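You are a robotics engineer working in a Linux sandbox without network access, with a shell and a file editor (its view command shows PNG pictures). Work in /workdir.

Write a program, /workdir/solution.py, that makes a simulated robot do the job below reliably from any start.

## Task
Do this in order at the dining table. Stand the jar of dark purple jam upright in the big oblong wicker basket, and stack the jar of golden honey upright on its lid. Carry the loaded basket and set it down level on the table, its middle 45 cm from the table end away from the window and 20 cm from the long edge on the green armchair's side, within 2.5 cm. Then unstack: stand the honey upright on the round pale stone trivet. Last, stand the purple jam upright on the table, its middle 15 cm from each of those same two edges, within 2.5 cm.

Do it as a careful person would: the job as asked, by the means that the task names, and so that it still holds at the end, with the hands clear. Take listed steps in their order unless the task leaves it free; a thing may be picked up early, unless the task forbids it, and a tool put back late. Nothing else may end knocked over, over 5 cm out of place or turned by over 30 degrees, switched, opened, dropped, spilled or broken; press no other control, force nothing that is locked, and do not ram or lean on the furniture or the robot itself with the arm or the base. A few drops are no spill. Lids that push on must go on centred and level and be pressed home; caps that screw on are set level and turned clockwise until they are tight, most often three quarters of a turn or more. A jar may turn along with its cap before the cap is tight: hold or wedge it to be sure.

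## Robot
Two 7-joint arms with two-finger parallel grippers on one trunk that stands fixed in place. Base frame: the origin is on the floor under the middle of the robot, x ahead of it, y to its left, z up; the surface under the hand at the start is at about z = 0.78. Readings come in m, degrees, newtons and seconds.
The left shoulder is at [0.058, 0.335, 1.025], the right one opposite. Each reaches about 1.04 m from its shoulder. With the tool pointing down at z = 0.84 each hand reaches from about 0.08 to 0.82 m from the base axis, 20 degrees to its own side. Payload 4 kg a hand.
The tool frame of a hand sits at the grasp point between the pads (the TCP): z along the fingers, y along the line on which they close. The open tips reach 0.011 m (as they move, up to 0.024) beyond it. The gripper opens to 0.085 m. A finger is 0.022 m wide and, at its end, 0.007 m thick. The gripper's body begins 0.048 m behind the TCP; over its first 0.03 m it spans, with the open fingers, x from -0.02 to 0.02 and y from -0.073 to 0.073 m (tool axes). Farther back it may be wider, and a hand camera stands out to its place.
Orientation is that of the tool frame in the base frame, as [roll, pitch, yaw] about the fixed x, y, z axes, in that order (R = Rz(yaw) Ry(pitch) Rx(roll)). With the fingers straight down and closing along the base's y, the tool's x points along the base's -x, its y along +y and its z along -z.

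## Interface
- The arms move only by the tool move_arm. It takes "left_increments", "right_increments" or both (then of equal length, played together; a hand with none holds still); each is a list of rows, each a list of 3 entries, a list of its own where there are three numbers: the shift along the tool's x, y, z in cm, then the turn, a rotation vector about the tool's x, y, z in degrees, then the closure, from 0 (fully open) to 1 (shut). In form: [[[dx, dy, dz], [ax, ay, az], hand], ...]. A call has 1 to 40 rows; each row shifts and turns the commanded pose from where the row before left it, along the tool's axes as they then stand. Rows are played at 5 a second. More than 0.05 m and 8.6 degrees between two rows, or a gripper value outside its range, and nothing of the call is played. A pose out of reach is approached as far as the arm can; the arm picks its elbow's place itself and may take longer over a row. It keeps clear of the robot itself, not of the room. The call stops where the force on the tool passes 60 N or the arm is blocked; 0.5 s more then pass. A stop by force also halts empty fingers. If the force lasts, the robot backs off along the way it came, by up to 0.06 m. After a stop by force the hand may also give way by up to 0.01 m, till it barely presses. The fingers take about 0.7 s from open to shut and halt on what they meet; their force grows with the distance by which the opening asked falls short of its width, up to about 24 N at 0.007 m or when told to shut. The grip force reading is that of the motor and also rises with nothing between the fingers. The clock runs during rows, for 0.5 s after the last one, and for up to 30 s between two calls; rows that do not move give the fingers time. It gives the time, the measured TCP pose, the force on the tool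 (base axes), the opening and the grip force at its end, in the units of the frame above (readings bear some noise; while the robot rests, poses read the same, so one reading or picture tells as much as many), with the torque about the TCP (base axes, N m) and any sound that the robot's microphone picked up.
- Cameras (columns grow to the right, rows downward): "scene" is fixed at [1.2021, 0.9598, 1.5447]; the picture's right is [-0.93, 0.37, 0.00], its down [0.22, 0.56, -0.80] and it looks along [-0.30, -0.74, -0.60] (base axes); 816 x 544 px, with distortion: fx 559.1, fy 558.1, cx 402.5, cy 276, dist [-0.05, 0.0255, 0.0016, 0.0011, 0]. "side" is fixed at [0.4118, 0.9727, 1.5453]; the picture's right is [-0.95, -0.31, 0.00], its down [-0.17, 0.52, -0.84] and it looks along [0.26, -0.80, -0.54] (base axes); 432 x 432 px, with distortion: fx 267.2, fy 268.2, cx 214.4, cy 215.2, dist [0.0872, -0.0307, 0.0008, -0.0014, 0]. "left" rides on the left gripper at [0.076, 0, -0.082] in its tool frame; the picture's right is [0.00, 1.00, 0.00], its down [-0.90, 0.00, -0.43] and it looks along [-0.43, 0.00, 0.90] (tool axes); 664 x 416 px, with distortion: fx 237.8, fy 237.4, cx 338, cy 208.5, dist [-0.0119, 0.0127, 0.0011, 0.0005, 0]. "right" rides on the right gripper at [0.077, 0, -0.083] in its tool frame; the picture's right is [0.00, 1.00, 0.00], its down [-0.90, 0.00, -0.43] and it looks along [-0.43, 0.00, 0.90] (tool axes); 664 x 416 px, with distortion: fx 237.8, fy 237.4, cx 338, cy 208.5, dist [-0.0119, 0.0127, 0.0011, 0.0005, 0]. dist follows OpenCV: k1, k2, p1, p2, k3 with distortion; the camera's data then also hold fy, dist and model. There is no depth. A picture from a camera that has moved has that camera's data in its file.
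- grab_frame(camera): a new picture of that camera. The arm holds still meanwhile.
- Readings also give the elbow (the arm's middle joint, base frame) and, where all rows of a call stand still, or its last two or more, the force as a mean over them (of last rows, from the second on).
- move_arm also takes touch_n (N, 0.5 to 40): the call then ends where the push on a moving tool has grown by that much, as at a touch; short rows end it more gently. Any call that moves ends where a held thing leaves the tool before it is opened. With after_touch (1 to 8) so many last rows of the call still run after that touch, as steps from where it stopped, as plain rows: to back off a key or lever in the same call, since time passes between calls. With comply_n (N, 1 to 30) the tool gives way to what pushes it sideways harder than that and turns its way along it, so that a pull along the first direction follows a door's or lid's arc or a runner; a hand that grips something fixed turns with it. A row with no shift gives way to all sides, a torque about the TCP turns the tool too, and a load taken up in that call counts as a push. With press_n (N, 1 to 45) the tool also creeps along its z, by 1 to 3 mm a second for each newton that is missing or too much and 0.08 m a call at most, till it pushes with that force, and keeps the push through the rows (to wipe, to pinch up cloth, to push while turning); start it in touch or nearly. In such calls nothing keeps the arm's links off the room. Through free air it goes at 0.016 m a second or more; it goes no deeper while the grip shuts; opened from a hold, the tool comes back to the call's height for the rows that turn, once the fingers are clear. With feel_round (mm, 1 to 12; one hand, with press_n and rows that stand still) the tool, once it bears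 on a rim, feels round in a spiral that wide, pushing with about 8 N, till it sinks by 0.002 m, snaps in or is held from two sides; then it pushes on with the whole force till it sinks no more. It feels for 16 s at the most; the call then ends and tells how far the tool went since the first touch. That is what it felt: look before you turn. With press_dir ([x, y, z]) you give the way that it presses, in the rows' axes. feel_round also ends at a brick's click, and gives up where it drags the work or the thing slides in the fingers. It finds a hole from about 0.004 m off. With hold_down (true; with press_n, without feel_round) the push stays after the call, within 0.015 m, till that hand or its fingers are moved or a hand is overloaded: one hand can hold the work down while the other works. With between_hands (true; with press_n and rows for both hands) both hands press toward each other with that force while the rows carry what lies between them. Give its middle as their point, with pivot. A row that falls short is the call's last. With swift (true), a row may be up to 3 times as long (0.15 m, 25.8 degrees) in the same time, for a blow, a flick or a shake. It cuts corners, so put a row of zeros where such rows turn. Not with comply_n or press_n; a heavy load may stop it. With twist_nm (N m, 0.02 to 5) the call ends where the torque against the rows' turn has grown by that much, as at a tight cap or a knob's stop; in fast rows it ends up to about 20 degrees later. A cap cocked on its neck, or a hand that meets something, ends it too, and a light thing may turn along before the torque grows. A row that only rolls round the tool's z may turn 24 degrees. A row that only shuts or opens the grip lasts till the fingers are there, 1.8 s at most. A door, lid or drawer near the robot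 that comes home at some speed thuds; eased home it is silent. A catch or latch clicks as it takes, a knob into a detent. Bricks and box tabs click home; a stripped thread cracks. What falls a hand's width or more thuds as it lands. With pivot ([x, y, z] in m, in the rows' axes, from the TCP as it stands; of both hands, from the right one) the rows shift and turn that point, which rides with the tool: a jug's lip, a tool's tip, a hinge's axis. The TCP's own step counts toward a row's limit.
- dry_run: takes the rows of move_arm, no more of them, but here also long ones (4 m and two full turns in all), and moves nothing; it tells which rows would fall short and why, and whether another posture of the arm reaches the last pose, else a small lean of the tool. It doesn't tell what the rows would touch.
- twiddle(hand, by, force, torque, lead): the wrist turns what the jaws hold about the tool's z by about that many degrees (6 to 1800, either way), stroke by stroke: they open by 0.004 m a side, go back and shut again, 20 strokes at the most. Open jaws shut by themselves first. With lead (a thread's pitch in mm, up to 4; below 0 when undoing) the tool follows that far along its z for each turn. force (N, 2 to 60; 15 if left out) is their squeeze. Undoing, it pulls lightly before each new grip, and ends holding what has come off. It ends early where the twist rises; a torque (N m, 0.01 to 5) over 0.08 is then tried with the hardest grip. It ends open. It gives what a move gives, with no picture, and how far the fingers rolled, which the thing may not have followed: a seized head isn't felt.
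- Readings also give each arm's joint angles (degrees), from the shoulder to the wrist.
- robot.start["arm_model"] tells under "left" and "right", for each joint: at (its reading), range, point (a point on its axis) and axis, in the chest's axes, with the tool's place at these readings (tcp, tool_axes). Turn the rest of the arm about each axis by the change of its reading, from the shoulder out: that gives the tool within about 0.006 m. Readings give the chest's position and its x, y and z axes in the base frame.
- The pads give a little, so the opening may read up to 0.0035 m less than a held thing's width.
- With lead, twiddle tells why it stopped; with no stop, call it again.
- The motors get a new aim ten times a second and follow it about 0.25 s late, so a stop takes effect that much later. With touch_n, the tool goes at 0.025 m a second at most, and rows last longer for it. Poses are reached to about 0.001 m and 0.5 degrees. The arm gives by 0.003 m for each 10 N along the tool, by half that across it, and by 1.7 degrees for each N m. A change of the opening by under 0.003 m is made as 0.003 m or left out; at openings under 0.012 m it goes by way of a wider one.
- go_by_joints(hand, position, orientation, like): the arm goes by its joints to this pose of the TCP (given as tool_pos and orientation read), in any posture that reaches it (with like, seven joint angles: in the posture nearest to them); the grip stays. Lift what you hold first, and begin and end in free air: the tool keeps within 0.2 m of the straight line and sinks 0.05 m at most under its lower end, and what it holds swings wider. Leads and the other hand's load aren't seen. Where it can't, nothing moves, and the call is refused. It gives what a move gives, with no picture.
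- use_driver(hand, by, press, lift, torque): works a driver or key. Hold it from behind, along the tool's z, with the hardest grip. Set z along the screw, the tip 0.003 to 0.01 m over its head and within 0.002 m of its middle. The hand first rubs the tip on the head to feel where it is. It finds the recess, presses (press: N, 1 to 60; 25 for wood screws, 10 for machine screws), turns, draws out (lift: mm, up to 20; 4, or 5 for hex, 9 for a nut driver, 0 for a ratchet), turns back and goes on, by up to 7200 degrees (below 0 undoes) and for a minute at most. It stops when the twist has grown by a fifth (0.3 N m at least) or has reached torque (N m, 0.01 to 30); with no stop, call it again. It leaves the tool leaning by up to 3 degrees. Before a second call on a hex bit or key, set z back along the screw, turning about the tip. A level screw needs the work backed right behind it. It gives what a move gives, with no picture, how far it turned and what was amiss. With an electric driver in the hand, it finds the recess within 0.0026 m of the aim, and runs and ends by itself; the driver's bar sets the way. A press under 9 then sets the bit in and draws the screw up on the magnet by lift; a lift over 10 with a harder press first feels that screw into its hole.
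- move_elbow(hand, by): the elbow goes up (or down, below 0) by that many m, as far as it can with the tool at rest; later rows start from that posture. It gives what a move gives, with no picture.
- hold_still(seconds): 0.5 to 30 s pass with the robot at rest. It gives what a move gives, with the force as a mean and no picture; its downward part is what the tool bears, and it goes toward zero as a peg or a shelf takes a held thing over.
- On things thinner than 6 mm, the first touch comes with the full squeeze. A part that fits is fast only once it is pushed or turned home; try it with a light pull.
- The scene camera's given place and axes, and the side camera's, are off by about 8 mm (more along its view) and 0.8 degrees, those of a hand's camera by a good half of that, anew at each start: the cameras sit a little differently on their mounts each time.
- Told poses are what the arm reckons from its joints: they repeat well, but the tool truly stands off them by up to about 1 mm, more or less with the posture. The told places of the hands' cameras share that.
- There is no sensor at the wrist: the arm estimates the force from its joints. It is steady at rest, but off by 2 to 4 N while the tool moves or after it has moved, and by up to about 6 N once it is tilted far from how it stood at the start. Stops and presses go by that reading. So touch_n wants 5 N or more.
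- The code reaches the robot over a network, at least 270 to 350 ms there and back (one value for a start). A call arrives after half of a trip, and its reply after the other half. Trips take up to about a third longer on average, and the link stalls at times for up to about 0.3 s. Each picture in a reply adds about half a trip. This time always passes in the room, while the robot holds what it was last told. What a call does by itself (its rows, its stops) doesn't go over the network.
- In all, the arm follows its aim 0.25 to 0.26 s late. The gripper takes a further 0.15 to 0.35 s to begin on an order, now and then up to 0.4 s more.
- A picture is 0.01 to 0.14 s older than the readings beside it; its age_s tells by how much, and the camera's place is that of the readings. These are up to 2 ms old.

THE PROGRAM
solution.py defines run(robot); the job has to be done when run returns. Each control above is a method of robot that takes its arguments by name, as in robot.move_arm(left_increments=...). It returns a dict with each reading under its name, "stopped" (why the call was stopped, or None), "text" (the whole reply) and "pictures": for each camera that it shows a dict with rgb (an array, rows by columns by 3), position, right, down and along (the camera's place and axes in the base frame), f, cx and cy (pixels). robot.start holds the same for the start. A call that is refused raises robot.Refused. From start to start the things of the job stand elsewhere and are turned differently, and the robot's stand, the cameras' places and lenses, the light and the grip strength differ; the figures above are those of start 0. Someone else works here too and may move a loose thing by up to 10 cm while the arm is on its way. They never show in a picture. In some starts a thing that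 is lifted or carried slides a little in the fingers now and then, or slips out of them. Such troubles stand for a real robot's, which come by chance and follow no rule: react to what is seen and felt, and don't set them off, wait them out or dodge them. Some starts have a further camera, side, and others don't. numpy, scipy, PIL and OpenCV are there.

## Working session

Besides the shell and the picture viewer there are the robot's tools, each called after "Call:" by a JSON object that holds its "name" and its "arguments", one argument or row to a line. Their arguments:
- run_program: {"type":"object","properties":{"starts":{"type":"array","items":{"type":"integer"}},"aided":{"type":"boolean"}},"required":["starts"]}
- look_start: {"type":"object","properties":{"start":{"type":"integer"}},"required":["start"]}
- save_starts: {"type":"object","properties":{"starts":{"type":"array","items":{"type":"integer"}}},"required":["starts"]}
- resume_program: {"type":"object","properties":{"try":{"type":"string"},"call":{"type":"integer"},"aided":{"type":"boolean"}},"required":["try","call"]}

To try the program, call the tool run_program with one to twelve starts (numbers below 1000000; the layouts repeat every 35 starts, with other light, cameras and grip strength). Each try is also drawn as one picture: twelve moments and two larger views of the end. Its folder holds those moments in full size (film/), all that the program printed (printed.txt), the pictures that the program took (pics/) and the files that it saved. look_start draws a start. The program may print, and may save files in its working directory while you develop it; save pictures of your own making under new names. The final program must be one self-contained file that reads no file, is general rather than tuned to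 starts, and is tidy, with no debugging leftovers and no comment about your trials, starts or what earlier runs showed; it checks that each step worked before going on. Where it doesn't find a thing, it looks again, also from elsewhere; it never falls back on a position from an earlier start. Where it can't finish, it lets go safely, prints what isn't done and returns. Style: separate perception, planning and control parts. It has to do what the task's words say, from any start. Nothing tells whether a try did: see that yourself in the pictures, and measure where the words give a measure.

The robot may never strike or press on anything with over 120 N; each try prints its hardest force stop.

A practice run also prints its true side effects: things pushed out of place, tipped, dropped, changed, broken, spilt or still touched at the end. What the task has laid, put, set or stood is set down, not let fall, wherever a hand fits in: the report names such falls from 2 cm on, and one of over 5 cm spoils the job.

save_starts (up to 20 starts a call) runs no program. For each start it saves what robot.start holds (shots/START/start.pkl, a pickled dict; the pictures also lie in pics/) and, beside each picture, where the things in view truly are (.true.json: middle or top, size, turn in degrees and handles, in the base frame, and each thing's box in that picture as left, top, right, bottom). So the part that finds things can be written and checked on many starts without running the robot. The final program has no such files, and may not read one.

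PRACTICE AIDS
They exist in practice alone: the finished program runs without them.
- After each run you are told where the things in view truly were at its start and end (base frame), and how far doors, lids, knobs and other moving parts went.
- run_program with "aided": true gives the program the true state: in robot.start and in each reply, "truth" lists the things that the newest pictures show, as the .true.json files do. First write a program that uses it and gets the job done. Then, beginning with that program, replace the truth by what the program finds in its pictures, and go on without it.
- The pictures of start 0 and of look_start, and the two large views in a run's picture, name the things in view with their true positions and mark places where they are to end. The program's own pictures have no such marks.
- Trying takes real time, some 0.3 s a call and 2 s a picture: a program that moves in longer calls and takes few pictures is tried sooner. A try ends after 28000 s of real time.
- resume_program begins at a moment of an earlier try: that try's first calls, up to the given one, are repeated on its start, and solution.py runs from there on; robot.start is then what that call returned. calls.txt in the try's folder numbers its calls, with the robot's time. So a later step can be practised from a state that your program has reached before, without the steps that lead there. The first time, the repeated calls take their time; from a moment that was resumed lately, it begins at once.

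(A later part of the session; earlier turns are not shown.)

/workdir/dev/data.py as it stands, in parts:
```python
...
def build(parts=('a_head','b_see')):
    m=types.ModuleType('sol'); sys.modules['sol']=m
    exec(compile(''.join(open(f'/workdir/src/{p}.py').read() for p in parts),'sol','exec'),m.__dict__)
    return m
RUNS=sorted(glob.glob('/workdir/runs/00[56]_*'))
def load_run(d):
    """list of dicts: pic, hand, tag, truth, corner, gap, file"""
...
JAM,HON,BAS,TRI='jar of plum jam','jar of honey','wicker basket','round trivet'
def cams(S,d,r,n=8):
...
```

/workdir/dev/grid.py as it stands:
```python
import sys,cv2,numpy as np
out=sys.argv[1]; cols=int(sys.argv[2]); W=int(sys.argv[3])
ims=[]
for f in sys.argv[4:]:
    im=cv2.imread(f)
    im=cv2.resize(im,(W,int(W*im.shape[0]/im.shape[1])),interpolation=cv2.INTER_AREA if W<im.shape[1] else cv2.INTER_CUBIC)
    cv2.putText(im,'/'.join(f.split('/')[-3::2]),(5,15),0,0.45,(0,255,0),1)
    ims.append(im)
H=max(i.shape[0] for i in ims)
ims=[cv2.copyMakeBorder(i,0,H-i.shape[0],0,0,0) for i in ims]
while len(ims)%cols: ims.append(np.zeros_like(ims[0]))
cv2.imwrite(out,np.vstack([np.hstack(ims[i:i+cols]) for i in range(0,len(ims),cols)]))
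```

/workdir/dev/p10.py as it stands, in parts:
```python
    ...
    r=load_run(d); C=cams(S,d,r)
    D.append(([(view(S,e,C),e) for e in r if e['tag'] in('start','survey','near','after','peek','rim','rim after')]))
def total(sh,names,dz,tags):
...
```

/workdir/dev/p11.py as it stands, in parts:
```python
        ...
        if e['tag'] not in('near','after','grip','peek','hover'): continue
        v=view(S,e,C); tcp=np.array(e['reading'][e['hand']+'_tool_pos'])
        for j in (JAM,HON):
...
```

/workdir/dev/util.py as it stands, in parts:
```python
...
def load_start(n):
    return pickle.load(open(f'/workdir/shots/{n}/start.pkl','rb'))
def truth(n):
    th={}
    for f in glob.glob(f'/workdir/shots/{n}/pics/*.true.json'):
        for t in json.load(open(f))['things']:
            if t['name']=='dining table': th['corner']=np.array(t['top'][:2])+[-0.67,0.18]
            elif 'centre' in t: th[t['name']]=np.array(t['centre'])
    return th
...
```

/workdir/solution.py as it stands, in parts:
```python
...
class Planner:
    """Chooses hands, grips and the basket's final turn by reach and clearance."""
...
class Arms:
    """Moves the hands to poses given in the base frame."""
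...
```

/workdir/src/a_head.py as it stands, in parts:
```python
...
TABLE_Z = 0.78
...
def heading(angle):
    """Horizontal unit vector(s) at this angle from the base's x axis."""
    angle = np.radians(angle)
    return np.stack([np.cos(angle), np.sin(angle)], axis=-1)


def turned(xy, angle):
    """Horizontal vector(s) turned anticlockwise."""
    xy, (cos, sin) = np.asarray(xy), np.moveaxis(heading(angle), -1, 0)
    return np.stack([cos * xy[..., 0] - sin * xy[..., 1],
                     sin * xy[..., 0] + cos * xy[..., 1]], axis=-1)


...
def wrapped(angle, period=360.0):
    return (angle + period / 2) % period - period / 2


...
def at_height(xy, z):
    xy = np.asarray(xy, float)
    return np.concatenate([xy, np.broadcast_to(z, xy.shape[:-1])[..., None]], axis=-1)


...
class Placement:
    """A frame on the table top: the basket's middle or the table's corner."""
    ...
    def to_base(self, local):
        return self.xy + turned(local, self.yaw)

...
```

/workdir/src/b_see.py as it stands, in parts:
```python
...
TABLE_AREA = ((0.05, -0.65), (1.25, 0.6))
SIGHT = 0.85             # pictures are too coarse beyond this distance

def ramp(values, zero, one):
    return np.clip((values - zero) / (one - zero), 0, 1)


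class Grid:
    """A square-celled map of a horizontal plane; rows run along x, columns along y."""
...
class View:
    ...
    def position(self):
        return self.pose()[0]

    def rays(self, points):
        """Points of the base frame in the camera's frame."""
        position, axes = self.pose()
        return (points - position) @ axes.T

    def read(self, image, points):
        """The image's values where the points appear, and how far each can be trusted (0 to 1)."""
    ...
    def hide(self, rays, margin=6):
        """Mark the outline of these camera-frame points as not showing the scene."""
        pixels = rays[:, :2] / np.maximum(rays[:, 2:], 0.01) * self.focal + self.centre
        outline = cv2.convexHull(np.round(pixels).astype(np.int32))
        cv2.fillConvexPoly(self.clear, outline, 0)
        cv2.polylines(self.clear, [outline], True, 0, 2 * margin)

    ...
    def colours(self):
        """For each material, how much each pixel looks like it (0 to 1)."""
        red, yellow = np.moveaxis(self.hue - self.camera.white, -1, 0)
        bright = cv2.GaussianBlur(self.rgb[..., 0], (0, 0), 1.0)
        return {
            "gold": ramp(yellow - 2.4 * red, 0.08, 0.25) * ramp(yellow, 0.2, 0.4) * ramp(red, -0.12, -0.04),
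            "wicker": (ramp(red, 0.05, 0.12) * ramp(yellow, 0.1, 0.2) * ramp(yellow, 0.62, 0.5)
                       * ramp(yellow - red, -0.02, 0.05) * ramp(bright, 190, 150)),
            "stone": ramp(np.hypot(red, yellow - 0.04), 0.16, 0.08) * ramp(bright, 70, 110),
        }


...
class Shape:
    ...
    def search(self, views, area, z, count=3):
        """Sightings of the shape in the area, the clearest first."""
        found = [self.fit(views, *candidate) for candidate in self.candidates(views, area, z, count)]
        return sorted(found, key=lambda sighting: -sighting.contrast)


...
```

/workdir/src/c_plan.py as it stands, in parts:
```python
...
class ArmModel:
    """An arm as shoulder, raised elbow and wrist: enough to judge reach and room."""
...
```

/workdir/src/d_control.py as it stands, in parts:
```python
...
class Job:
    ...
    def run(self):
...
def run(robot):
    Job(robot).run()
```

View /workdir/tmp/a.png

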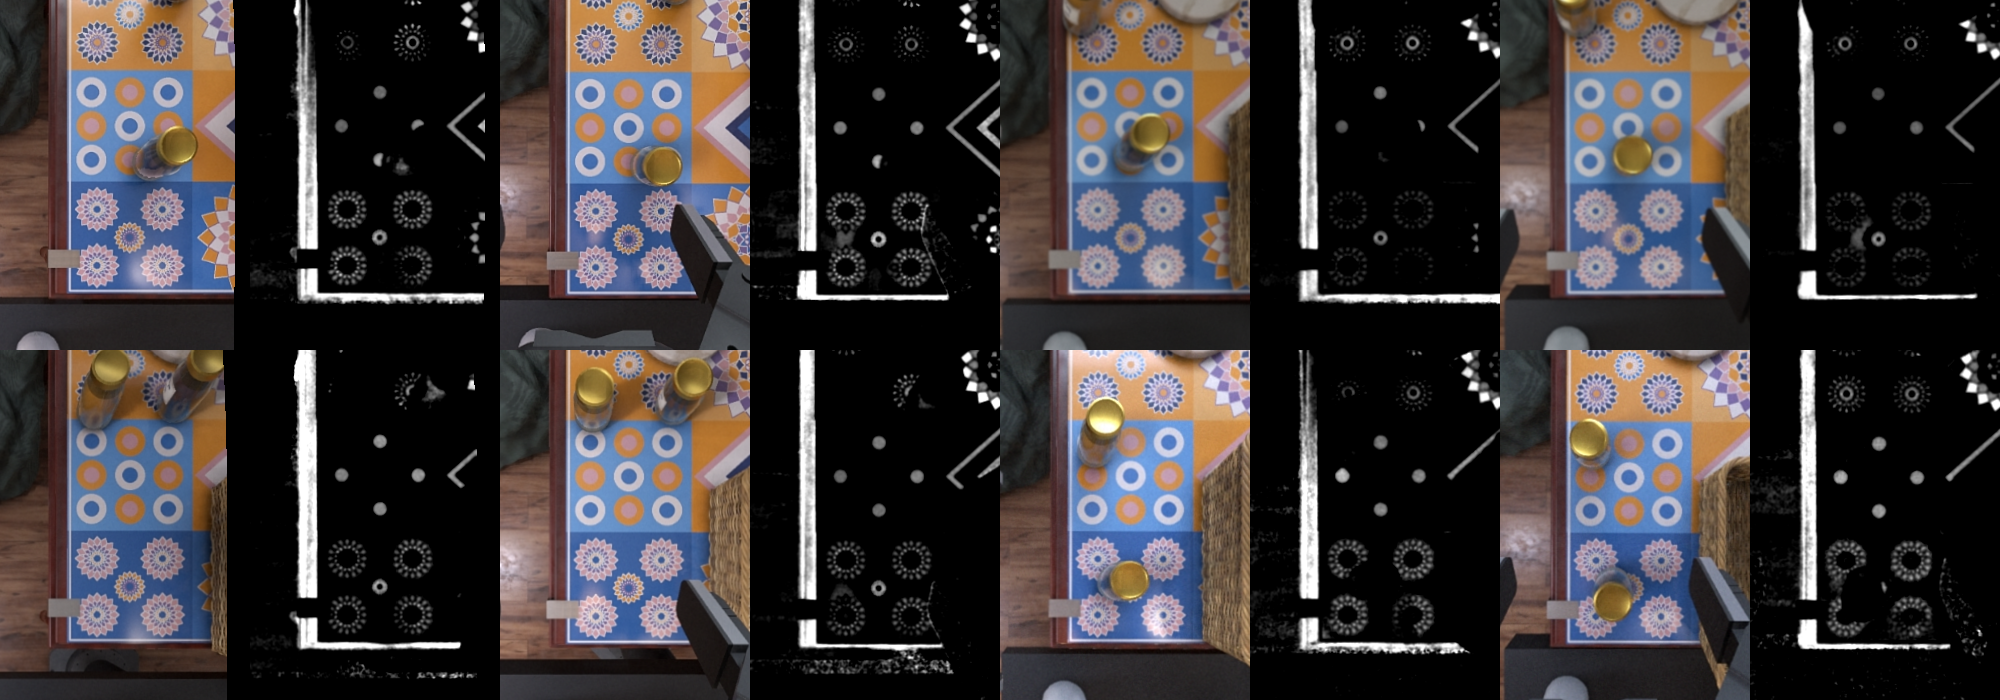

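```bash
cd /workdir; python - <<'EOF'
b=open('/workdir/src/b_see.py').read()
b=b.replace('''ramp(bright, 70, 110),
''','''ramp(bright, 70, 110),
            "red wood": ramp(red - yellow, 0.12, 0.36),
''')
b+='''

def find_table(views):
    """The table's corner between its near end and its left edge, from its red wooden frame."""
    grid, yaws = Grid(*TABLE_AREA, 0.002), np.arange(-12.0, 12.1, 0.25)
    points = at_height(grid.xy, FRAME_Z)
    readings = [view.read(view.colours["red wood"], points) for view in views]
    edges = []
    for outward, along, across in ((180.0, np.linspace(-0.2, 0.2, 60), np.arange(-0.45, -0.07, 0.001)),
                                   (90.0, np.linspace(-0.8, -0.3, 60), np.arange(0.05, 0.58, 0.001))):
        weights = [clear * np.exp(-((view.position[:2] - grid.xy) @ heading(outward) / 0.12) ** 2)
                   for view, (_, clear) in zip(views, readings)]
        wood = sum(weight * values for weight, (values, _) in zip(weights, readings)) / (sum(weights) + 1e-3)
        lines = turned(np.stack(np.meshgrid(across, along), axis=-1), outward + yaws[:, None, None])
        profiles = ndimage.map_coordinates(wood, np.moveaxis((lines - grid.low) / grid.cell, -1, 0), order=1).mean(axis=1)
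        steps = -ndimage.gaussian_filter1d(profiles, 3, order=1) * 3 * np.sqrt(2 * np.pi)
        edges.append((steps.max(axis=1), across[steps.argmax(axis=1)]))
    (end_step, end), (side_step, side) = edges
    best = np.argmax(end_step + side_step)
    return Placement(turned([-end[best], side[best]], yaws[best]), yaws[best]), end_step[best], side_step[best]
'''
b=b.replace("SIGHT = 0.85","FRAME_Z = TABLE_Z - 0.015    # the table's frame steps down to its outer edge\nSIGHT = 0.85")
open('/workdir/src/b_see.py','w').write(b)
EOF
cat > dev/p14.py <<'EOF'
from data import *
import time
S=build()
for d in RUNS:
    r=load_run(d); C=cams(S,d,r); V=[view(S,e,C) for e in r[:8]]; t=time.time()
    p,a,b=S.find_table(V); c=np.array(r[0]['corner'])
    print(d[-8:],((p.xy-c)*1000).round(1),p.yaw,((p.to_base([.45,-.2])-c-[.45,-.2])*1000).round(1),'%.2f %.2f'%(a,b),round(time.time()-t,1))
EOF
cd dev; python p14.py
```

```text
5_start1 [-5.  1.] 0.0 [-5.  1.] 0.63 0.66 0.8
_start21 [-8.  0.] 0.0 [-8.  0.] 0.36 0.72 0.7
_start23 [ 1. -2.] 0.0 [ 1. -2.] 0.76 0.58 0.7
_start10 [-8.6 -3.2] 0.25 [-7.7 -1.3] 0.35 0.76 0.8
_start14 [ 1. -1.] 0.0 [ 1. -1.] 0.63 0.62 0.7
6_start2 [-7. -2.] 0.0 [-7. -2.] 0.42 0.79 0.6
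_start20 [1. 1.] 0.0 [1. 1.] 0.30 0.70 0.7
_start23 [ 2. -2.] 0.0 [ 2. -2.] 0.75 0.57 0.7
6_start3 [-6.1 -1.2] 0.25 [-5.3  0.7] 0.64 0.73 0.7
6_start4 [-9. -2.] 0.0 [-9. -2.] 0.18 0.59 0.8
6_start5 [-2.7 -5.4] 0.5 [-0.9 -1.5] 0.45 0.66 0.7
6_start6 [-4.3 -2.2] 0.25 [-3.5 -0.3] 0.36 0.69 0.7
6_start7 [-8. -3.] 0.0 [-8. -3.] 0.34 0.69 0.7
6_start8 [-4. -3.] 0.0 [-4. -3.] 0.58 0.76 0.7
6_start9 [-6.6 -1.2] 0.25 [-5.7  0.7] 0.64 0.63 0.7
```

```bash
cd /workdir; cat > dev/p15.py <<'EOF'
from data import *
S=build(); np.set_printoptions(linewidth=250)
xs=np.arange(-0.02,0.021,0.002)
print(xs*1000)
for d in [RUNS[i] for i in (1,2,3,6,9,12)]:
    r=load_run(d); C=cams(S,d,r); c=np.array(r[0]['corner'])
    for k in (2,5):
        v=view(S,r[k],C); X,Y=np.meshgrid(c[0]+xs,c[1]-np.linspace(0.05,0.4,40)); P=S.at_height(np.stack([X,Y],-1),0.765)
        print(d[-8:],k,'cam dx %.2f'%(v.position[0]-c[0]))
        for ch in (0,1): print('   ',np.median(v.read(v.rgb[...,ch],P)[0],0).astype(int))
EOF
cd dev; python p15.py
```

```text
[-20. -18. -16. -14. -12. -10.  -8.  -6.  -4.  -2.  -0.   2.   4.   6.   8.  10.  12.  14.  16.  18.  20.]
_start21 2 cam dx 0.12
    [ 31  31  31  33  24  10  11  11  13  19  44  65  69  67  61  63  82 144 190 129  68]
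    [ 29  29  29  30  20   5   5   5   4   4  20  32  30  30  30  45  77 146 192 141  92]
_start21 5 cam dx 0.15
    [ 67  67  67  68  61  42  24  19  23  32  47  67  88  91  87  91 121 167 167 141 111]
    [ 68  67  68  67  59  40  20  12  11  17  28  45  67  76  77  86 121 171 175 150 126]
_start23 2 cam dx 0.07
    [ 52  53  53  56  58  60  61  60  60  62  60  53  53  56  56  52  54  73 110 162 148]
    [ 34  35  38  40  41  43  43  40  40  41  37  30  24  24  24  23  35  65 107 160 151]
_start23 5 cam dx 0.10
    [145 152 157 161 160 161 168 171 173 167 145 106  95 101 100 109 120 161 204 210 166]
    [109 115 118 118 117 121 125 129 132 127 107  72  60  70  72  79 100 145 190 199 160]
_start10 2 cam dx 0.12
    [ 33  33  32  31  24  16  13  13  19  32  46  53  53  51  59  79 116 148 145 111  80]
    [ 32  32  32  29  21  12   7   6   8  16  25  28  27  31  44  73 117 151 153 125  98]
_start10 5 cam dx 0.14
    [ 47  47  61  64  65  53  23  26  28  30  40  63  78  98  96  71  82 126 161 146  87]
    [ 45  46  57  62  63  50  19  20  21  20  26  45  59  79  79  60  74 125 164 152  96]
_start20 2 cam dx 0.07
    [ 43  42  40  42  47  48  48  48  52  55  64  64  60  59  58  56  62  80 129 164 129]
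    [ 35  35  35  36  37  38  38  39  38  36  40  35  31  30  28  29  45  76 130 166 136]
_start20 5 cam dx 0.10
    [135 139 140 137 133 134 142 148 151 147 132  90  86 107 106  90 100 135 174 178 133]
    [102 103 103 101 101 101 107 113 115 113  99  64  57  77  77  66  85 126 170 180 138]
6_start4 2 cam dx 0.12
    [ 44  44  44  43  41  29  20  19  19  25  47  72  76  79  75  76  93 127 172 178 117]
    [ 42  41  41  41  37  24  13  11  11  13  27  44  45  44  44  55  83 121 174 187 127]
6_start4 5 cam dx 0.15
    [78 83 82 75 74 70 68 71 65 69 65 65 90 94 87 87 95 97 94 87 85]
    [73 74 76 75 69 58 57 61 55 57 55 56 80 81 75 79 83 85 81 78 75]
6_start7 2 cam dx 0.12
    [ 34  34  34  35  34  20  11  13  14  14  30  57  61  61  59  60  73 113 180 167  94]
    [ 33  33  32  34  32  15   5   6   6   4  16  34  35  34  33  40  67 117 185 177 113]
6_start7 5 cam dx 0.15
    [ 70  70  72  71  69  54  29  22  26  28  36  56  79  87  86  73  98 155 189 135  90]
    [ 61  63  63  62  59  47  21  14  17  15  20  36  60  68  68  57  90 151 188 142 101]
```

```bash
cd /workdir; sed -i 's/"red wood": ramp(red - yellow, 0.12, 0.36),/"red wood": ramp(red - yellow, 0.12, 0.36) * ramp(bright, 25, 55),/' src/b_see.py; cd dev; python p14.py
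cat > p16.py <<'EOF'
from data import *
import collections
S=build(); E=collections.defaultdict(list)
rng=np.random.default_rng(0)
for d in RUNS:
    r=load_run(d); C=cams(S,d,r)
    def test(tag,es,name,sh,z,i):
        V=[view(S,e,C) for e in es]; t=np.array(es[-1]['truth'][name])
        for v,e in zip(V,es):
            if e['tag'] in('peek','hover'):
                tcp=np.array(e['reading'][e['hand']+'_tool_pos']); j=min((JAM,HON),key=lambda j:np.linalg.norm(np.array(e['truth'][j][:3])-tcp)); c=np.array(e['truth'][j][:3])
                v.hide(v.rays(np.concatenate([S.at_height(c[:2]+0.036*S.heading(np.arange(0,360,15)),c[2]+dz) for dz in(-0.047,0.047)])))
        g=t[:2]+rng.normal(0,0.02,2)
        s=sh.search(V,(g-0.12,g+0.12),z)[0]
        E[tag].append([*(s.top[:2]-t[:2])*1000,0 if sh.round else S.wrapped(s.yaw-t[3],180),s.contrast,s.seen,i,RUNS.index(d)])
    n=0
    for i,e in enumerate(r):
        if e['tag'] in('rim','rim after') and r[i-1]['tag']==e['tag']: test(e['tag'],r[i-1:i+1],BAS,S.BASKET,0.907,i)
        if e['tag']=='peek':
            n+=1
            if n<=2: test('peek basket',[e],BAS,S.BASKET,0.907,i)
            if n==3: test('peek trivet',[e],TRI,S.TRIVET,0.796,i)
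        if e['tag']=='hover' and n==3: test('hover trivet',[e],TRI,S.TRIVET,0.796,i)
        if e['tag']=='after' and n==3: test('after trivet',[e],TRI,S.TRIVET,0.796,i)
for k,a in E.items():
    a=np.array(a); print(k,len(a)); print('  med',np.median(a,0)[:-2].round(2),'\n  sd  ',a.std(0)[:-2].round(2))
    for x in a[(np.abs(a[:,:2]).max(1)>4)|(a[:,3]<0.4)]: print('     ',x.round(2))
EOF
python p16.py
```

```text
5_start1 [-0.  1.] 0.0 [-0.  1.] 0.75 0.70 0.8
_start21 [-1.  0.] 0.0 [-1.  0.] 0.46 0.75 0.6
_start23 [ 1. -2.] 0.0 [ 1. -2.] 0.74 0.58 0.6
_start10 [-1. -2.] 0.0 [-1. -2.] 0.31 0.75 0.7
_start14 [ 1. -1.] 0.0 [ 1. -1.] 0.56 0.64 0.6
6_start2 [-0. -2.] 0.0 [-0. -2.] 0.66 0.80 0.6
_start20 [1. 1.] 0.0 [1. 1.] 0.29 0.73 0.7
_start23 [ 1. -2.] 0.0 [ 1. -2.] 0.74 0.57 0.6
6_start3 [-1.1 -1.2] 0.25 [-0.3  0.7] 0.71 0.74 0.7
6_start4 [-0. -3.] 0.0 [-0. -3.] 0.25 0.59 0.7
6_start5 [ 1. -2.] 0.0 [ 1. -2.] 0.70 0.68 0.6
6_start6 [-1.3 -2.2] 0.25 [-0.5 -0.3] 0.47 0.74 0.6
6_start7 [ 1. -3.] 0.0 [ 1. -3.] 0.35 0.70 0.7
6_start8 [ 1. -3.] 0.0 [ 1. -3.] 0.83 0.77 0.6
6_start9 [-1.6 -4.6] 0.75 [0.9 1.3] 0.65 0.62 0.6
peek basket 29
  med [-2.01 -0.98 -0.25  0.84  0.47] 
  sd   [14.23  0.99  0.39  0.04  0.05]
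      [-52.21  -1.19  -0.14   0.78   0.36  10.     0.  ]
      [-54.8   -1.64  -0.22   0.73   0.38  10.     2.  ]
      [-34.58  -1.67   0.13   0.81   0.38  10.     8.  ]
rim 14
  med [-0.71 -1.42  0.05  0.72  0.9 ] 
  sd   [7.37 0.95 0.26 0.07 0.1 ]
      [-29.15  -1.98  -0.24   0.69   0.84  21.    10.  ]
rim after 13
  med [-0.02 -0.58  0.09  0.71  0.91] 
  sd   [4.35 3.52 0.47 0.05 0.1 ]
      [-15.86 -13.34   0.57   0.65   0.86  27.    10.  ]
peek trivet 12
  med [-1.12 -1.82  0.    0.71  0.53] 
  sd   [1.28 2.26 0.   0.09 0.11]
      [-0.36 -4.41  0.    0.5   0.48 28.    2.  ]
      [-2.12 -4.1   0.    0.63  0.37 30.    4.  ]
      [-3.87 -6.41  0.    0.73  0.47 30.    6.  ]
      [ 0.39 -4.23  0.    0.65  0.36 30.   10.  ]
hover trivet 10
  med [16.55 -5.02  0.    0.21  0.22] 
  sd   [22.12 47.53  0.    0.29  0.12]
      [-43.22 -90.42   0.     0.24   0.22  29.     0.  ]
      [-4.13 -0.4   0.    0.84  0.48 32.    3.  ]
      [17.16 -9.96  0.    0.22  0.22 32.    5.  ]
      [46.68 17.34  0.    0.1   0.36 32.    6.  ]
      [16.14 36.79  0.    0.16  0.34 32.    9.  ]
      [ 17.43 -70.16   0.     0.14   0.19  32.    10.  ]
      [16.97 -9.64  0.    0.1   0.2  32.   13.  ]
      [  17.11 -115.21    0.      0.19    0.14   32.     14.  ]
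after trivet 10
  med [-0.13 -0.75  0.    0.53  0.82] 
  sd   [15.74 33.1   0.    0.17  0.08]
      [ 0.24 -2.13  0.    0.37  0.8  33.    6.  ]
      [ 0.26 -1.    0.    0.36  0.78 33.   10.  ]
      [  51.72 -111.08    0.      0.15    0.78   33.     14.  ]
```

```bash
cd /workdir/dev; python - <<'EOF'
from data import *
import subprocess
fs=[]
for k,i in ((10,20),(10,21),(10,26),(10,27),(0,10),(8,10),(14,33),(14,32),(6,30)):
    fs.append(load_run(RUNS[k])[i]['file'])
subprocess.run(['python','grid.py','/workdir/tmp/a.png','3','560',*fs])
EOF
```

```text
(no output)
```

View /workdir/tmp/a.png

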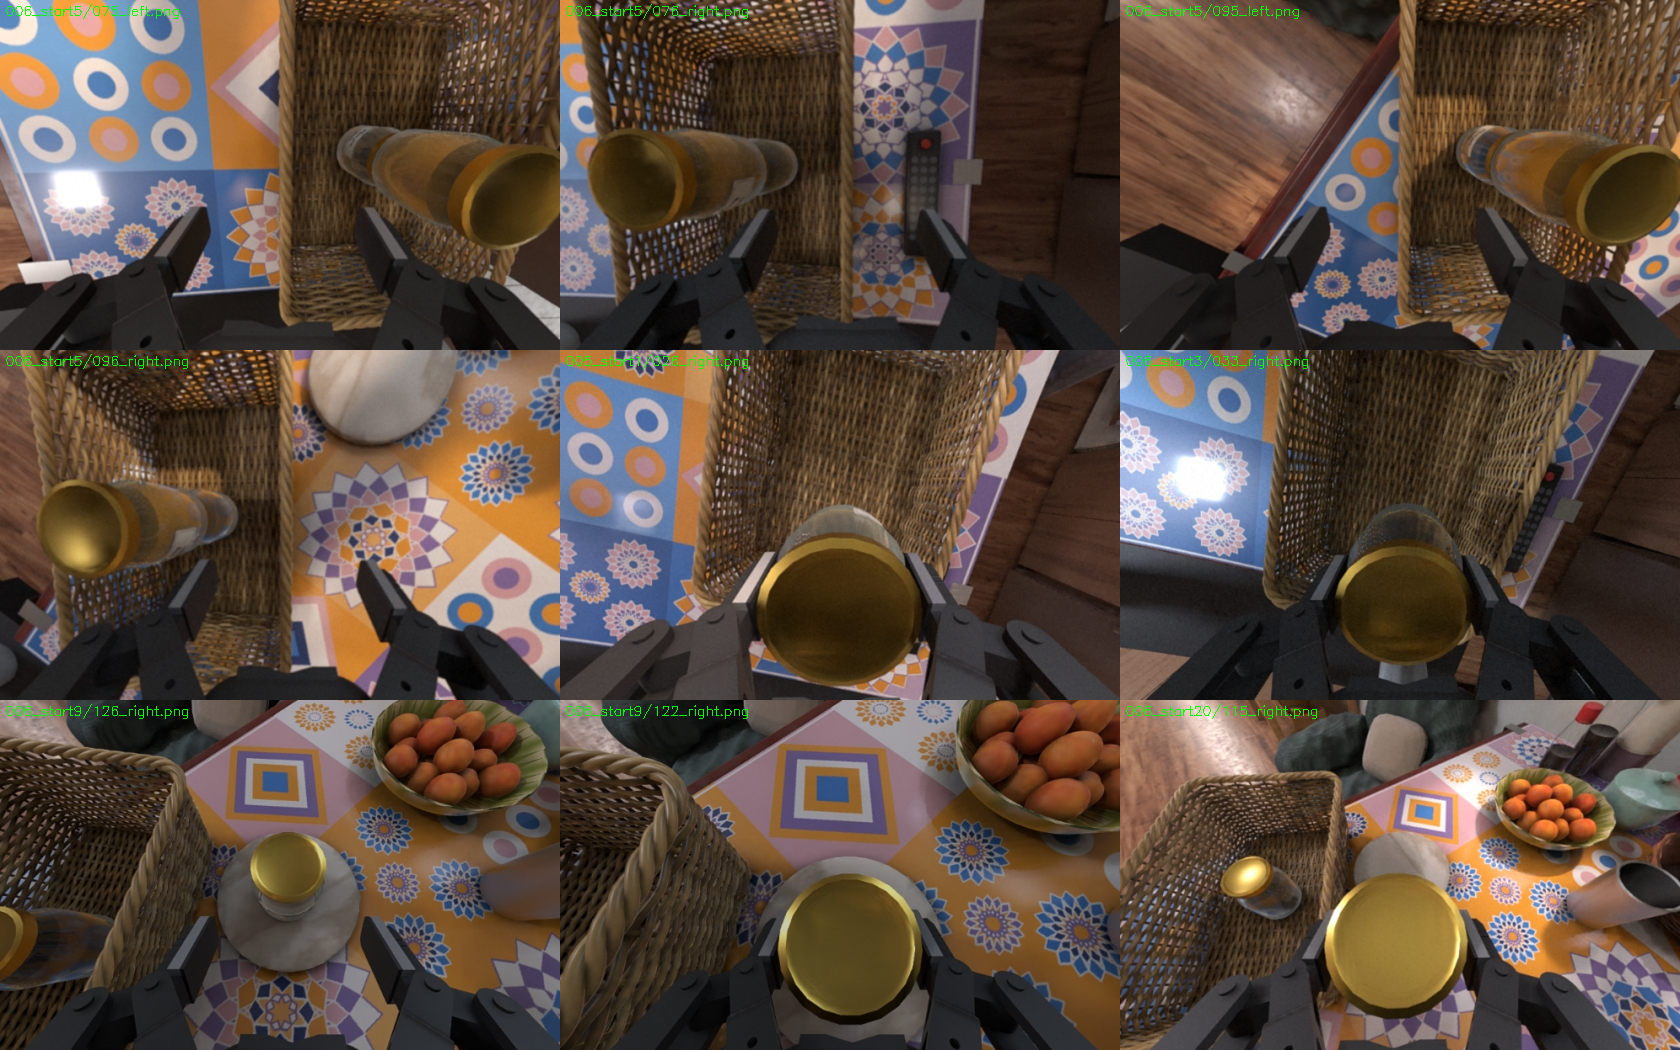

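```bash
cd /workdir; tail -22 runs/006_start14/printed.txt | cut -c1-330; cd dev; cat t3.py; python t3.py | cut -c1-220
```

```text
  File "<frozen runpy>", line 203, in _run_module_as_main
  File "<frozen runpy>", line 88, in _run_code
  File "solution.py", line 756, in run
    try: _run(Spy(robot))
         ~~~~^^^^^^^^^^^^
  File "solution.py", line 727, in run
    Job(robot).run()
    ~~~~~~~~~~~~~~^^
  File "solution.py", line 721, in run
    self.move_jar("honey", "trivet")
    ~~~~~~~~~~~~~^^^^^^^^^^^^^^^^^^^
  File "solution.py", line 670, in move_jar
    arms.move({hand: raised(shifted(place, 0.02 * UP), JAR_TRAVEL_Z)}, LOADED_SPEED)
    ~~~~~~~~~^^^^^^^^^^^^^^^^^^^^^^^^^^^^^^^^^^^^^^^^^^^^^^^^^^^^^^^^^^^^^^^^^^^^^^^
  File "solution.py", line 547, in move
    self.follow({hand: self.pose(hand) + eased(count)[:, None] * way for hand, way in ways.items()})
    ~~~~~~~~~~~^^^^^^^^^^^^^^^^^^^^^^^^^^^^^^^^^^^^^^^^^^^^^^^^^^^^^^^^^^^^^^^^^^^^^^^^^^^^^^^^^^^^^
  File "solution.py", line 528, in follow
    raise Setback(stopped)
<run_path>.Setback: stopped in row 10 (right hand): the arm was blocked; the commanded pose is now the measured one
from util import *
import time
exec(open('../src/a_head.py').read()+open('../src/c_plan.py').read())
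np.set_printoptions(precision=3,suppress=True)
def f(p): return 'None' if p is None else f'{p.hand[0]} {p.cost:.2f} lean{p.pick[4]:.0f} az{p.pick[3]:.0f}>{p.place[3]:.0f}'
for n in range(25):
    s=load_start(n); t=truth(n); P=Planner(s)
    w=World(Placement(t['corner'],0.),Placement(t['wicker basket'][:2],0.),t['round trivet'][:2],{'jam':at_height(t['jar of plum jam'][:2],.78),'honey':at_height(t['jar of honey'][:2],.78)})
    t0=time.time()
    a=P.plan_jar(w,'jam',w.seat('basket')); w.jars['jam']=w.seat('basket')
    b=P.plan_jar(w,'honey',w.seat('jam')); w.jars['honey']=w.seat('jam')
    c=P.plan_carry(w)
    if c is None: print(n,f(a),'|',f(b),'| NO CARRY',len(P.basket_goals(w))); continue
    w=w.with_basket_at(c.goal)
    d=P.plan_jar(w,'honey',w.seat('trivet')); w.jars['honey']=w.seat('trivet')
    e=P.plan_jar(w,'jam',w.seat('table'))
    room=outside_oblong(c.goal.to_local(w.trivet), BASKET_FOOT) - TRIVET_RADIUS
    print(n,f(a),'|',f(b),'| carry %.2f yaw %.0f sh %.3f room %.3f'%(c.cost,c.goal.yaw,length(c.goal.xy-w.spot(BASKET_SPOT)),room),c.grips['left'].xy,[(int(g.azimuth),int(g.lean)) for g in c.grips.values()],'|',f(d),'|',f(e),'%.1fs'%(time.time()-t0))
0 r 0.00 lean20 az52>24 | l 0.00 lean20 az-12>-40 | carry 1.51 yaw 45 sh 0.005 room 0.021 [0.09  0.117] [(0, 20), (0, 20)] | r 1.09 lean60 az16>44 | r 0.03 lean25 az36>37 3.4s
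1 r 0.01 lean15 az49>13 | l 0.03 lean30 az-20>-47 | carry 0.27 yaw 0 sh 0.000 room 0.065 [-0.06   0.117] [(0, 10), (0, 20)] | r 0.26 lean45 az18>6 | r 0.02 lean20 az38>51 1.7s
2 l 0.01 lean20 az-3>-40 | l 0.05 lean15 az-42>-40 | carry 0.63 yaw 38 sh 0.000 room 0.069 [0.12  0.117] [(0, 20), (0, 10)] | l 0.36 lean50 az4>-9 | r 0.03 lean25 az41>44 4.9s
3 r 0.03 lean10 az62>14 | l 0.00 lean20 az-25>-58 | carry 1.08 yaw -68 sh 0.010 room 0.033 [-0.06   0.117] [(0, 30), (0, 10)] | l 0.28 lean40 az-6>-28 | r 0.01 lean15 az35>59 2.4s
4 r 0.03 lean15 az66>35 | l 0.01 lean15 az-7>-51 | carry 0.94 yaw 52 sh 0.005 room 0.021 [0.172 0.   ] [(-90, 30), (90, 0)] | r 0.48 lean55 az21>58 | r 0.03 lean25 az41>44 1.6s
5 l 0.01 lean15 az-11>-54 | l 0.02 lean15 az-50>-54 | carry 1.17 yaw 38 sh 0.005 room 0.035 [0.    0.117] [(0, 10), (0, 20)] | r 0.71 lean60 az18>34 | r 0.01 lean20 az38>51 6.7s
6 l 0.08 lean5 az-22>-64 | l 0.00 lean20 az-12>-64 | carry 0.97 yaw -68 sh 0.000 room 0.045 [-0.09   0.117] [(0, 30), (0, 10)] | l 0.38 lean50 az-2>-37 | r 0.01 lean20 az38>52 4.9s
7 l 0.03 lean15 az-34>-56 | l 0.01 lean20 az-10>-56 | carry 0.53 yaw 45 sh 0.000 room 0.043 [0.172 0.   ] [(-90, 30), (90, -10)] | r 0.14 lean40 az31>14 | r 0.03 lean25 az41>44 1.4s
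8 r 0.01 lean15 az62>23 | l 0.00 lean20 az-7>-47 | carry 0.81 yaw 45 sh 0.005 room 0.019 [0.12  0.117] [(0, 20), (0, 10)] | r 0.30 lean45 az21>47 | r 0.03 lean25 az41>44 1.5s
9 l 0.01 lean15 az-2>-45 | l 0.01 lean15 az-26>-45 | carry 0.64 yaw 38 sh 0.005 room 0.021 [0.12  0.117] [(0, 20), (0, 10)] | r 0.31 lean45 az21>46 | r 0.03 lean25 az41>44 1.3s
10 l 0.02 lean15 az-7>-53 | l 0.00 lean20 az-2>-53 | carry 1.74 yaw 60 sh 0.014 room 0.014 [ 0.172 -0.06 ] [(-90, 30), (90, 0)] | l 0.50 lean25 az-16>-19 | r 0.03 lean25 az42>44 0.6s
11 l 0.02 lean15 az-4>-53 | l 0.01 lean15 az-32>-53 | carry 0.77 yaw 38 sh 0.000 room 0.050 [0.172 0.   ] [(-89, 40), (90, -10)] | l 0.38 lean50 az3>1 | r 0.03 lean25 az41>44 5.0s
12 l 0.02 lean15 az-20>-59 | l 0.01 lean25 az-11>-59 | carry 0.62 yaw 45 sh 0.005 room 0.026 [0.172 0.   ] [(-90, 30), (90, -20)] | r 0.11 lean35 az41>35 | r 0.03 lean25 az41>44 1.2s
13 r 0.03 lean20 az60>28 | l 0.05 lean25 az-17>-36 | carry 0.33 yaw 0 sh 0.000 room 0.065 [0.03  0.117] [(0, 10), (0, 10)] | r 0.33 lean45 az21>19 | r 0.03 lean25 az41>44 1.8s
14 l 0.02 lean15 az-1>-50 | l 0.00 lean20 az-8>-50 | carry 1.76 yaw 45 sh 0.005 room 0.039 [-0.06   0.117] [(0, 10), (0, 40)] | r 1.09 lean60 az16>33 | r 0.03 lean25 az36>37 5.7s
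15 l 0.03 lean15 az-47>-38 | l 0.00 lean20 az-11>-38 | carry 0.41 yaw 0 sh 0.000 room 0.065 [0.09  0.117] [(0, 20), (0, 10)] | r 0.40 lean50 az24>12 | r 0.06 lean30 az44>46 2.3s
16 r 0.04 lean20 az24>12 | l 0.00 lean20 az-17>-42 | carry 0.73 yaw 38 sh 0.000 room 0.059 [0.12  0.117] [(0, 20), (0, 10)] | l 0.47 lean50 az3>1 | r 0.03 lean25 az41>44 5.1s
17 l 0.00 lean20 az-2>-46 | l 0.01 lean25 az-13>-46 | carry 0.32 yaw 0 sh 0.000 room 0.065 [0.03  0.117] [(0, 10), (0, 10)] | r 0.32 lean45 az21>19 | r 0.03 lean25 az41>44 1.8s
18 r 0.02 lean20 az57>11 | l 0.02 lean20 az-45>-47 | carry 1.13 yaw 45 sh 0.005 room 0.032 [0.172 0.06 ] [(-90, 40), (90, -10)] | r 0.62 lean55 az19>35 | r 0.07 lean30 az39>40 2.7s
19 r 0.03 lean15 az58>36 | l 0.00 lean20 az-17>-49 | carry 2.05 yaw 82 sh 0.005 room 0.017 [ 0.172 -0.06 ] [(-90, 20), (90, -10)] | l 0.89 lean30 az-17>-12 | r 0.03 lean25 az41>44 2.2s
20 l 0.01 lean20 az-22>-44 | l 0.00 lean20 az-10>-54 | carry 3.16 yaw 60 sh 0.014 room 0.013 [0.172 0.   ] [(-90, 30), (89, -10)] | r 1.61 lean55 az17>55 | r 0.03 lean25 az37>37 1.1s
21 l 0.04 lean10 az-47>-62 | l 0.02 lean15 az8>-62 | carry 2.68 yaw 68 sh 0.014 room 0.008 [ 0.172 -0.06 ] [(-90, 30), (90, -10)] | l 0.43 lean25 az-16>-18 | r 0.03 lean25 az42>44 0.4s
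22 l 0.01 lean15 az-12>-52 | r 0.01 lean15 az53>37 | carry 0.48 yaw 45 sh 0.000 room 0.034 [0.172 0.   ] [(-90, 30), (90, 0)] | l 0.10 lean35 az8>2 | r 0.06 lean30 az44>46 1.1s
23 l 0.03 lean15 az12>-44 | l 0.02 lean15 az-42>-44 | carry 2.55 yaw -68 sh 0.014 room 0.054 [-0.12   0.117] [(0, 40), (0, 0)] | l 1.06 lean55 az-6>-34 | l 0.09 lean10 az-16>9 6.7s
24 l 0.07 lean15 az-74>-54 | l 0.00 lean20 az-24>-54 | carry 1.38 yaw -68 sh 0.010 room 0.029 [-0.06   0.117] [(0, 30), (0, 0)] | l 0.49 lean40 az2>-34 | r 0.03 lean25 az51>44 3.5s
```

```bash
cd /workdir; grep -v "^ *File\|^    [a-z~^s]" runs/006_start14/printed.txt | tail -14 | cut -c1-330; echo; for n in 5 4 2; do grep "^  #" runs/006_start$n/printed.txt | tail -32 | head -12 | sed 's/ F .* g / g /' | cut -c1-200; echo; done; cd dev; python - <<'EOF'
from util import *
exec(open('../src/a_head.py').read()+open('../src/c_plan.py').read())
s=load_start(0); a=ArmModel(s,'left'); print(a.shoulder,a.upper_arm,a.forearm,a.wrist_to_tool); print(s['arm_model']['left']['range'], s['arm_model']['right']['range'])
for n in range(25):
    t=truth(n); print(n,t['corner'],t['round trivet'][:2],np.round(t['round trivet'][:2]-t['corner']-[.45,-.2],3),end=' | ')
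EOF
```

```text
  #88 212.2 r n2 [0.6782, 0.1136, 0.9528] [179.5, -60.1, 16.3] F [-0.1, -2.6, -1.6] M [0.25, -0.25, 0.12] g 0.0663 44.0 J [75, 53, 51, 92, 33, -6, -76]  
      T jar of honey [0.678, 0.114, 0.929] -130.0 0
  #89 213.8 r n3 [0.6778, 0.1138, 1.0047] [-179.9, -60.0, 15.9] F [-0.1, -2.1, -7.0] M [0.28, -0.2, 0.27] g 0.0663 43.5 J [72, 45, 45, 89, 37, 1, -72]  
      T jar of honey [0.677, 0.114, 0.981] -129.0 0
  #90 217.6 r n11 [0.7922, -0.0554, 1.007] [-179.9, -60.0, 33.1] F [-1.3, -2.5, -8.5] M [0.45, -0.31, 0.18] g 0.0663 43.9 J [33, 43, 33, 87, 72, -34, -76]  
      T jar of honey [0.792, -0.056, 0.983] -112.0 0
      T jar of honey [0.792, -0.055, 0.983] -112.0 0
  #93 222.0 r n10 [0.9373, 0.0408, 0.8696] [-178.9, -52.0, 32.3] F [-1.0, -1.8, -3.1] M [0.0, -0.4, 0.0] g 0.0663 43.6 J [28, 78, 45, 28, 102, -38, -137] stopped in row 10 (right hand): the arm was blocked; the commanded pose is now the measured one 
      T jar of honey [0.934, 0.04, 0.847] -112.0 2
real time 423 cpu 8
Traceback (most recent call last):
<run_path>.Setback: stopped in row 10 (right hand): the arm was blocked; the commanded pose is now the measured one

  #81 182.7 l n0 [0.4005, 0.5801, 1.1798] [-180.0, -35.0, -60.0] g 0.0853 0.1 J [-71, 24, -23, 63, -24, 105, 105]  
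  #81 182.7 r n0 [0.5571, 0.0891, 1.0797] [179.4, -60.1, 18.9] g 0.0853 0.1 J [93, 29, 56, 105, 51, 7, -82]  
  #82 184.7 r n3 [0.5565, 0.0888, 0.9948] [179.7, -60.0, 18.6] g 0.0853 0.0 J [96, 46, 67, 111, 39, -11, -82]  
  #85 186.7 r n2 [0.5821, 0.0969, 0.979] [-180.0, -59.8, 18.2] g 0.0853 0.1 J [91, 48, 64, 108, 38, -12, -82]  
  #86 189.7 r n11 [0.6273, 0.1119, 0.9521] [-180.0, -59.8, 18.2] g 0.0853 0.0 J [83, 53, 59, 101, 37, -12, -83]  
  #88 192.5 r n2 [0.6273, 0.1119, 0.9524] [-179.9, -59.9, 18.2] g 0.0668 43.4 J [83, 53, 59, 101, 37, -12, -82]  
  #89 193.9 r n3 [0.6278, 0.112, 1.0046] [-180.0, -59.8, 18.2] g 0.0668 43.5 J [81, 44, 53, 98, 42, -4, -80]  
  #90 196.9 r n11 [0.76, -0.0568, 1.0046] [180.0, -59.9, 33.9] g 0.0668 43.3 J [43, 44, 47, 94, 66, -43, -75]  
  #93 201.4 r n10 [0.9147, 0.0486, 1.0064] [179.9, -60.0, 33.9] g 0.0668 43.9 J [34, 65, 49, 44, 89, -38, -123]  
  #94 205.1 r n10 [0.9134, 0.0478, 0.8774] [-180.0, -59.6, 34.3] g 0.066 40.9 J [34, 73, 42, 49, 73, -32, -101]  
  #96 208.2 r n12 [0.9142, 0.0482, 0.8757] [-179.9, -59.9, 34.2] g 0.066 41.1 J [34, 73, 42, 49, 72, -32, -100] stopped in row 9 (right hand): the force on the tool changed by as much as was asked; th
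  #97 210.7 r n2 [0.9138, 0.0481, 0.8711] [-180.0, -59.9, 34.3] g 0.0853 0.0 J [34, 73, 41, 49, 71, -31, -99]  

  #82 195.9 l n0 [0.3999, 0.58, 1.18] [180.0, -35.2, -59.9] g 0.0848 0.0 J [-72, 24, -24, 63, -24, 105, 105]  
  #82 195.9 r n0 [0.5621, 0.1388, 1.0798] [179.8, -55.0, 21.8] g 0.0848 0.0 J [75, 27, 31, 93, 42, 19, -66]  
  #83 197.4 r n3 [0.5622, 0.1378, 1.0018] [179.9, -55.0, 21.7] g 0.0848 0.0 J [83, 37, 45, 100, 44, 4, -77]  
  #86 199.6 r n2 [0.5852, 0.1475, 0.9823] [179.8, -54.9, 21.7] g 0.0848 0.1 J [79, 41, 43, 97, 43, 3, -77]  
  #87 202.7 r n11 [0.6267, 0.1647, 0.9522] [179.8, -54.9, 21.7] g 0.0848 0.2 J [73, 47, 38, 90, 42, 2, -76]  
  #89 206.0 r n2 [0.6269, 0.1642, 0.9529] [179.8, -55.0, 21.7] g 0.0647 25.9 J [73, 46, 38, 90, 42, 2, -76]  
  #90 207.4 r n3 [0.627, 0.1635, 1.0044] [179.8, -55.0, 21.7] g 0.0647 25.7 J [68, 40, 29, 87, 43, 11, -70]  
  #91 211.7 r n14 [0.7473, -0.0678, 1.005] [179.7, -55.0, 57.9] g 0.0647 26.0 J [1, 42, -7, 78, 116, -41, -83]  
  #94 216.4 r n9 [0.8397, 0.0773, 1.005] [179.9, -55.0, 57.8] g 0.0647 25.9 J [18, 60, 4, 40, 127, -46, -112]  
  #95 220.0 r n10 [0.8383, 0.0797, 0.8824] [-180.0, -55.0, 57.8] g 0.0647 25.7 J [15, 67, -4, 48, 120, -35, -96]  
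  #97 223.5 r n12 [0.8388, 0.0789, 0.8699] [179.9, -55.0, 57.9] g 0.0647 25.4 J [15, 68, -4, 48, 120, -35, -95] stopped in row 11 (right hand): the force on the tool changed by as much as was asked; t
  #98 225.2 r n2 [0.8388, 0.0789, 0.8699] [179.9, -55.0, 57.8] g 0.0853 0.1 J [15, 68, -4, 48, 120, -34, -95]  

  #82 186.2 l n3 [0.5658, 0.1536, 1.0066] [-180.0, -49.8, 3.4] g 0.0851 0.0 J [82, 23, 62, 122, 58, 6, -90]  
  #85 188.2 l n2 [0.5882, 0.1555, 0.9865] [-180.0, -49.8, 3.5] g 0.0851 0.0 J [77, 28, 61, 120, 57, 0, -90]  
  #86 191.2 l n11 [0.6293, 0.1587, 0.9527] [-180.0, -49.8, 3.5] g 0.0851 0.0 J [70, 38, 62, 117, 61, -10, -98]  
  #88 194.1 l n2 [0.629, 0.1583, 0.953] [-180.0, -49.8, 3.5] g 0.0664 31.4 J [70, 38, 62, 117, 61, -10, -98]  
  #89 195.5 l n3 [0.629, 0.1582, 1.0043] [-180.0, -49.8, 3.5] g 0.0664 32.0 J [58, 24, 40, 113, 65, 9, -92]  
  #90 198.1 l n8 [0.7462, 0.0576, 1.005] [-179.9, -49.8, -9.5] g 0.0664 31.7 J [29, 35, 3, 87, 50, 16, -61]  
  #93 202.3 l n8 [0.9033, 0.0305, 1.0068] [-179.9, -49.8, -9.4] g 0.0664 31.7 J [18, 58, -16, 41, 38, 36, -33]  
  #94 205.9 l n10 [0.9026, 0.0304, 0.8798] [-179.9, -49.8, -9.5] g 0.0659 30.6 J [21, 64, -6, 51, 44, 21, -47]  
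  #96 209.0 l n12 [0.9025, 0.0303, 0.8709] [-179.5, -49.9, -9.8] g 0.0659 30.7 J [21, 65, -5, 51, 44, 20, -48] stopped in row 9 (left hand): the force on the tool changed by as much as was asked; the 
  #97 210.8 l n2 [0.9026, 0.0303, 0.8708] [179.8, -49.9, -9.2] g 0.0851 0.1 J [21, 65, -5, 51, 44, 20, -48]  
  #98 212.7 l n5 [0.8385, 0.041, 0.9262] [179.8, -50.0, -9.3] g 0.0851 0.0 J [26, 52, 2, 69, 45, 15, -55]  
  #100 215.3 l n6 [0.8384, 0.0412, 1.0793] [179.8, -49.8, -9.2] g 0.0851 0.1 J [19, 44, -14, 55, 37, 36, -36]  

[0.0581 0.3348 1.0248] 0.4207829012685758 0.31447565883546535 0.30950084006348016
[[-175.0, 175.0], [-126.0, 126.0], [-175.0, 175.0], [2.0, 145.0], [-175.0, 175.0], [-117.0, 117.0], [-175.0, 175.0]] [[-175.0, 175.0], [-126.0, 126.0], [-175.0, 175.0], [2.0, 145.0], [-175.0, 175.0], [-117.0, 117.0], [-175.0, 175.0]]
0 [0.23 0.31] [0.924 0.049] [ 0.244 -0.061] | 1 [0.18 0.31] [ 0.9 -0.1] [ 0.27 -0.21] | 2 [0.18 0.36] [0.904 0.031] [ 0.274 -0.129] | 3 [0.18 0.26] [0.867 0.071] [0.237 0.011] | 4 [0.18 0.36] [0.839 0.078] [ 0.209 -0.082] | 5 [0.18 0.31] [0.914 0.048] [ 0.284 -0.062] | 6 [0.18 0.31] [0.906 0.084] [ 0.276 -0.026] | 7 [0.18 0.36] [0.825 0.012] [ 0.195 -0.148] | 8 [0.18 0.36] [0.824 0.051] [ 0.194 -0.109] | 9 [0.18 0.36] [0.838 0.047] [ 0.208 -0.113] | 10 [0.18 0.36] [0.81  0.071] [ 0.18  -0.089] | 11 [0.18 0.36] [0.894 0.047] [ 0.264 -0.113] | 12 [0.18 0.36] [0.798 0.016] [ 0.168 -0.144] | 13 [0.18 0.36] [ 0.9  -0.05] [ 0.27 -0.21] | 14 [0.23 0.31] [0.948 0.047] [ 0.268 -0.063] | 15 [0.18 0.41] [0.9 0. ] [ 0.27 -0.21] | 16 [0.18 0.36] [0.902 0.042] [ 0.272 -0.118] | 17 [0.18 0.36] [ 0.9  -0.05] [ 0.27 -0.21] | 18 [0.23 0.36] [0.902 0.061] [ 0.222 -0.099] | 19 [0.18 0.36] [0.845 0.168] [0.215 0.008] | 20 [0.23 0.31] [0.874 0.049] [ 0.194 -0.061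] | 21 [0.18 0.36] [0.809 0.084] [ 0.179 -0.076] | 22 [0.18 0.41] [0.827 0.076] [ 0.197 -0.134] | 23 [0.23 0.36] [0.96  0.108] [ 0.28  -0.052] | 24 [0.18 0.36] [0.879 0.131] [ 0.249 -0.029] | 
```

```bash
cd /workdir; tail -6 runs/006_start14/calls.txt; cat > src/x_exp.py <<'EOF'
def run(robot):
    np.set_printoptions(precision=4, suppress=True, linewidth=200)
    arms=Arms(robot,Planner(pickle_start(robot)).arms) if False else None
    r=robot.start
    def show(r,t): print(t,r['right_tool_pos'],r['right_orientation'],r['right_contact_force'],[round(a) for a in r['right_joint angles']],r['right_elbow'],r['stopped'])
    def step(r,d,n):
        R=Rotation.from_euler('xyz',r['right_orientation'],degrees=True).as_matrix()
        return [[(100*R.T@np.array(d)/n).tolist(),[0,0,0],1.0]]*n
    show(r,'start')
    p=np.array(r['right_tool_pos']); goal=np.array([0.948,0.047,1.005]); u=(goal-p)/np.linalg.norm(goal-p)
    rows=step(r,goal-p-0.07*u,15)
    print(robot.dry_run(right_increments=step(r,goal-p,15))['text'][:300])
    small=step(r,0.01*u,3)
    r=robot.move_arm(right_increments=rows); show(r,'-7')
    for k in range(9):
        r=robot.move_arm(right_increments=small); show(r,k-6)
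        r=robot.hold_still(seconds=1.0); show(r,'  hold')
        if r['right_tool_pos'][2]<0.98: break
    print(r['text'])
EOF
cat src/a_head.py src/x_exp.py > solution.py
```

```text
88 212.2 s move_arm
89 213.8 s move_arm
90 217.6 s move_arm
91 217.9 s grab_frame
92 218.4 s grab_frame
93 222.0 s move_arm
```

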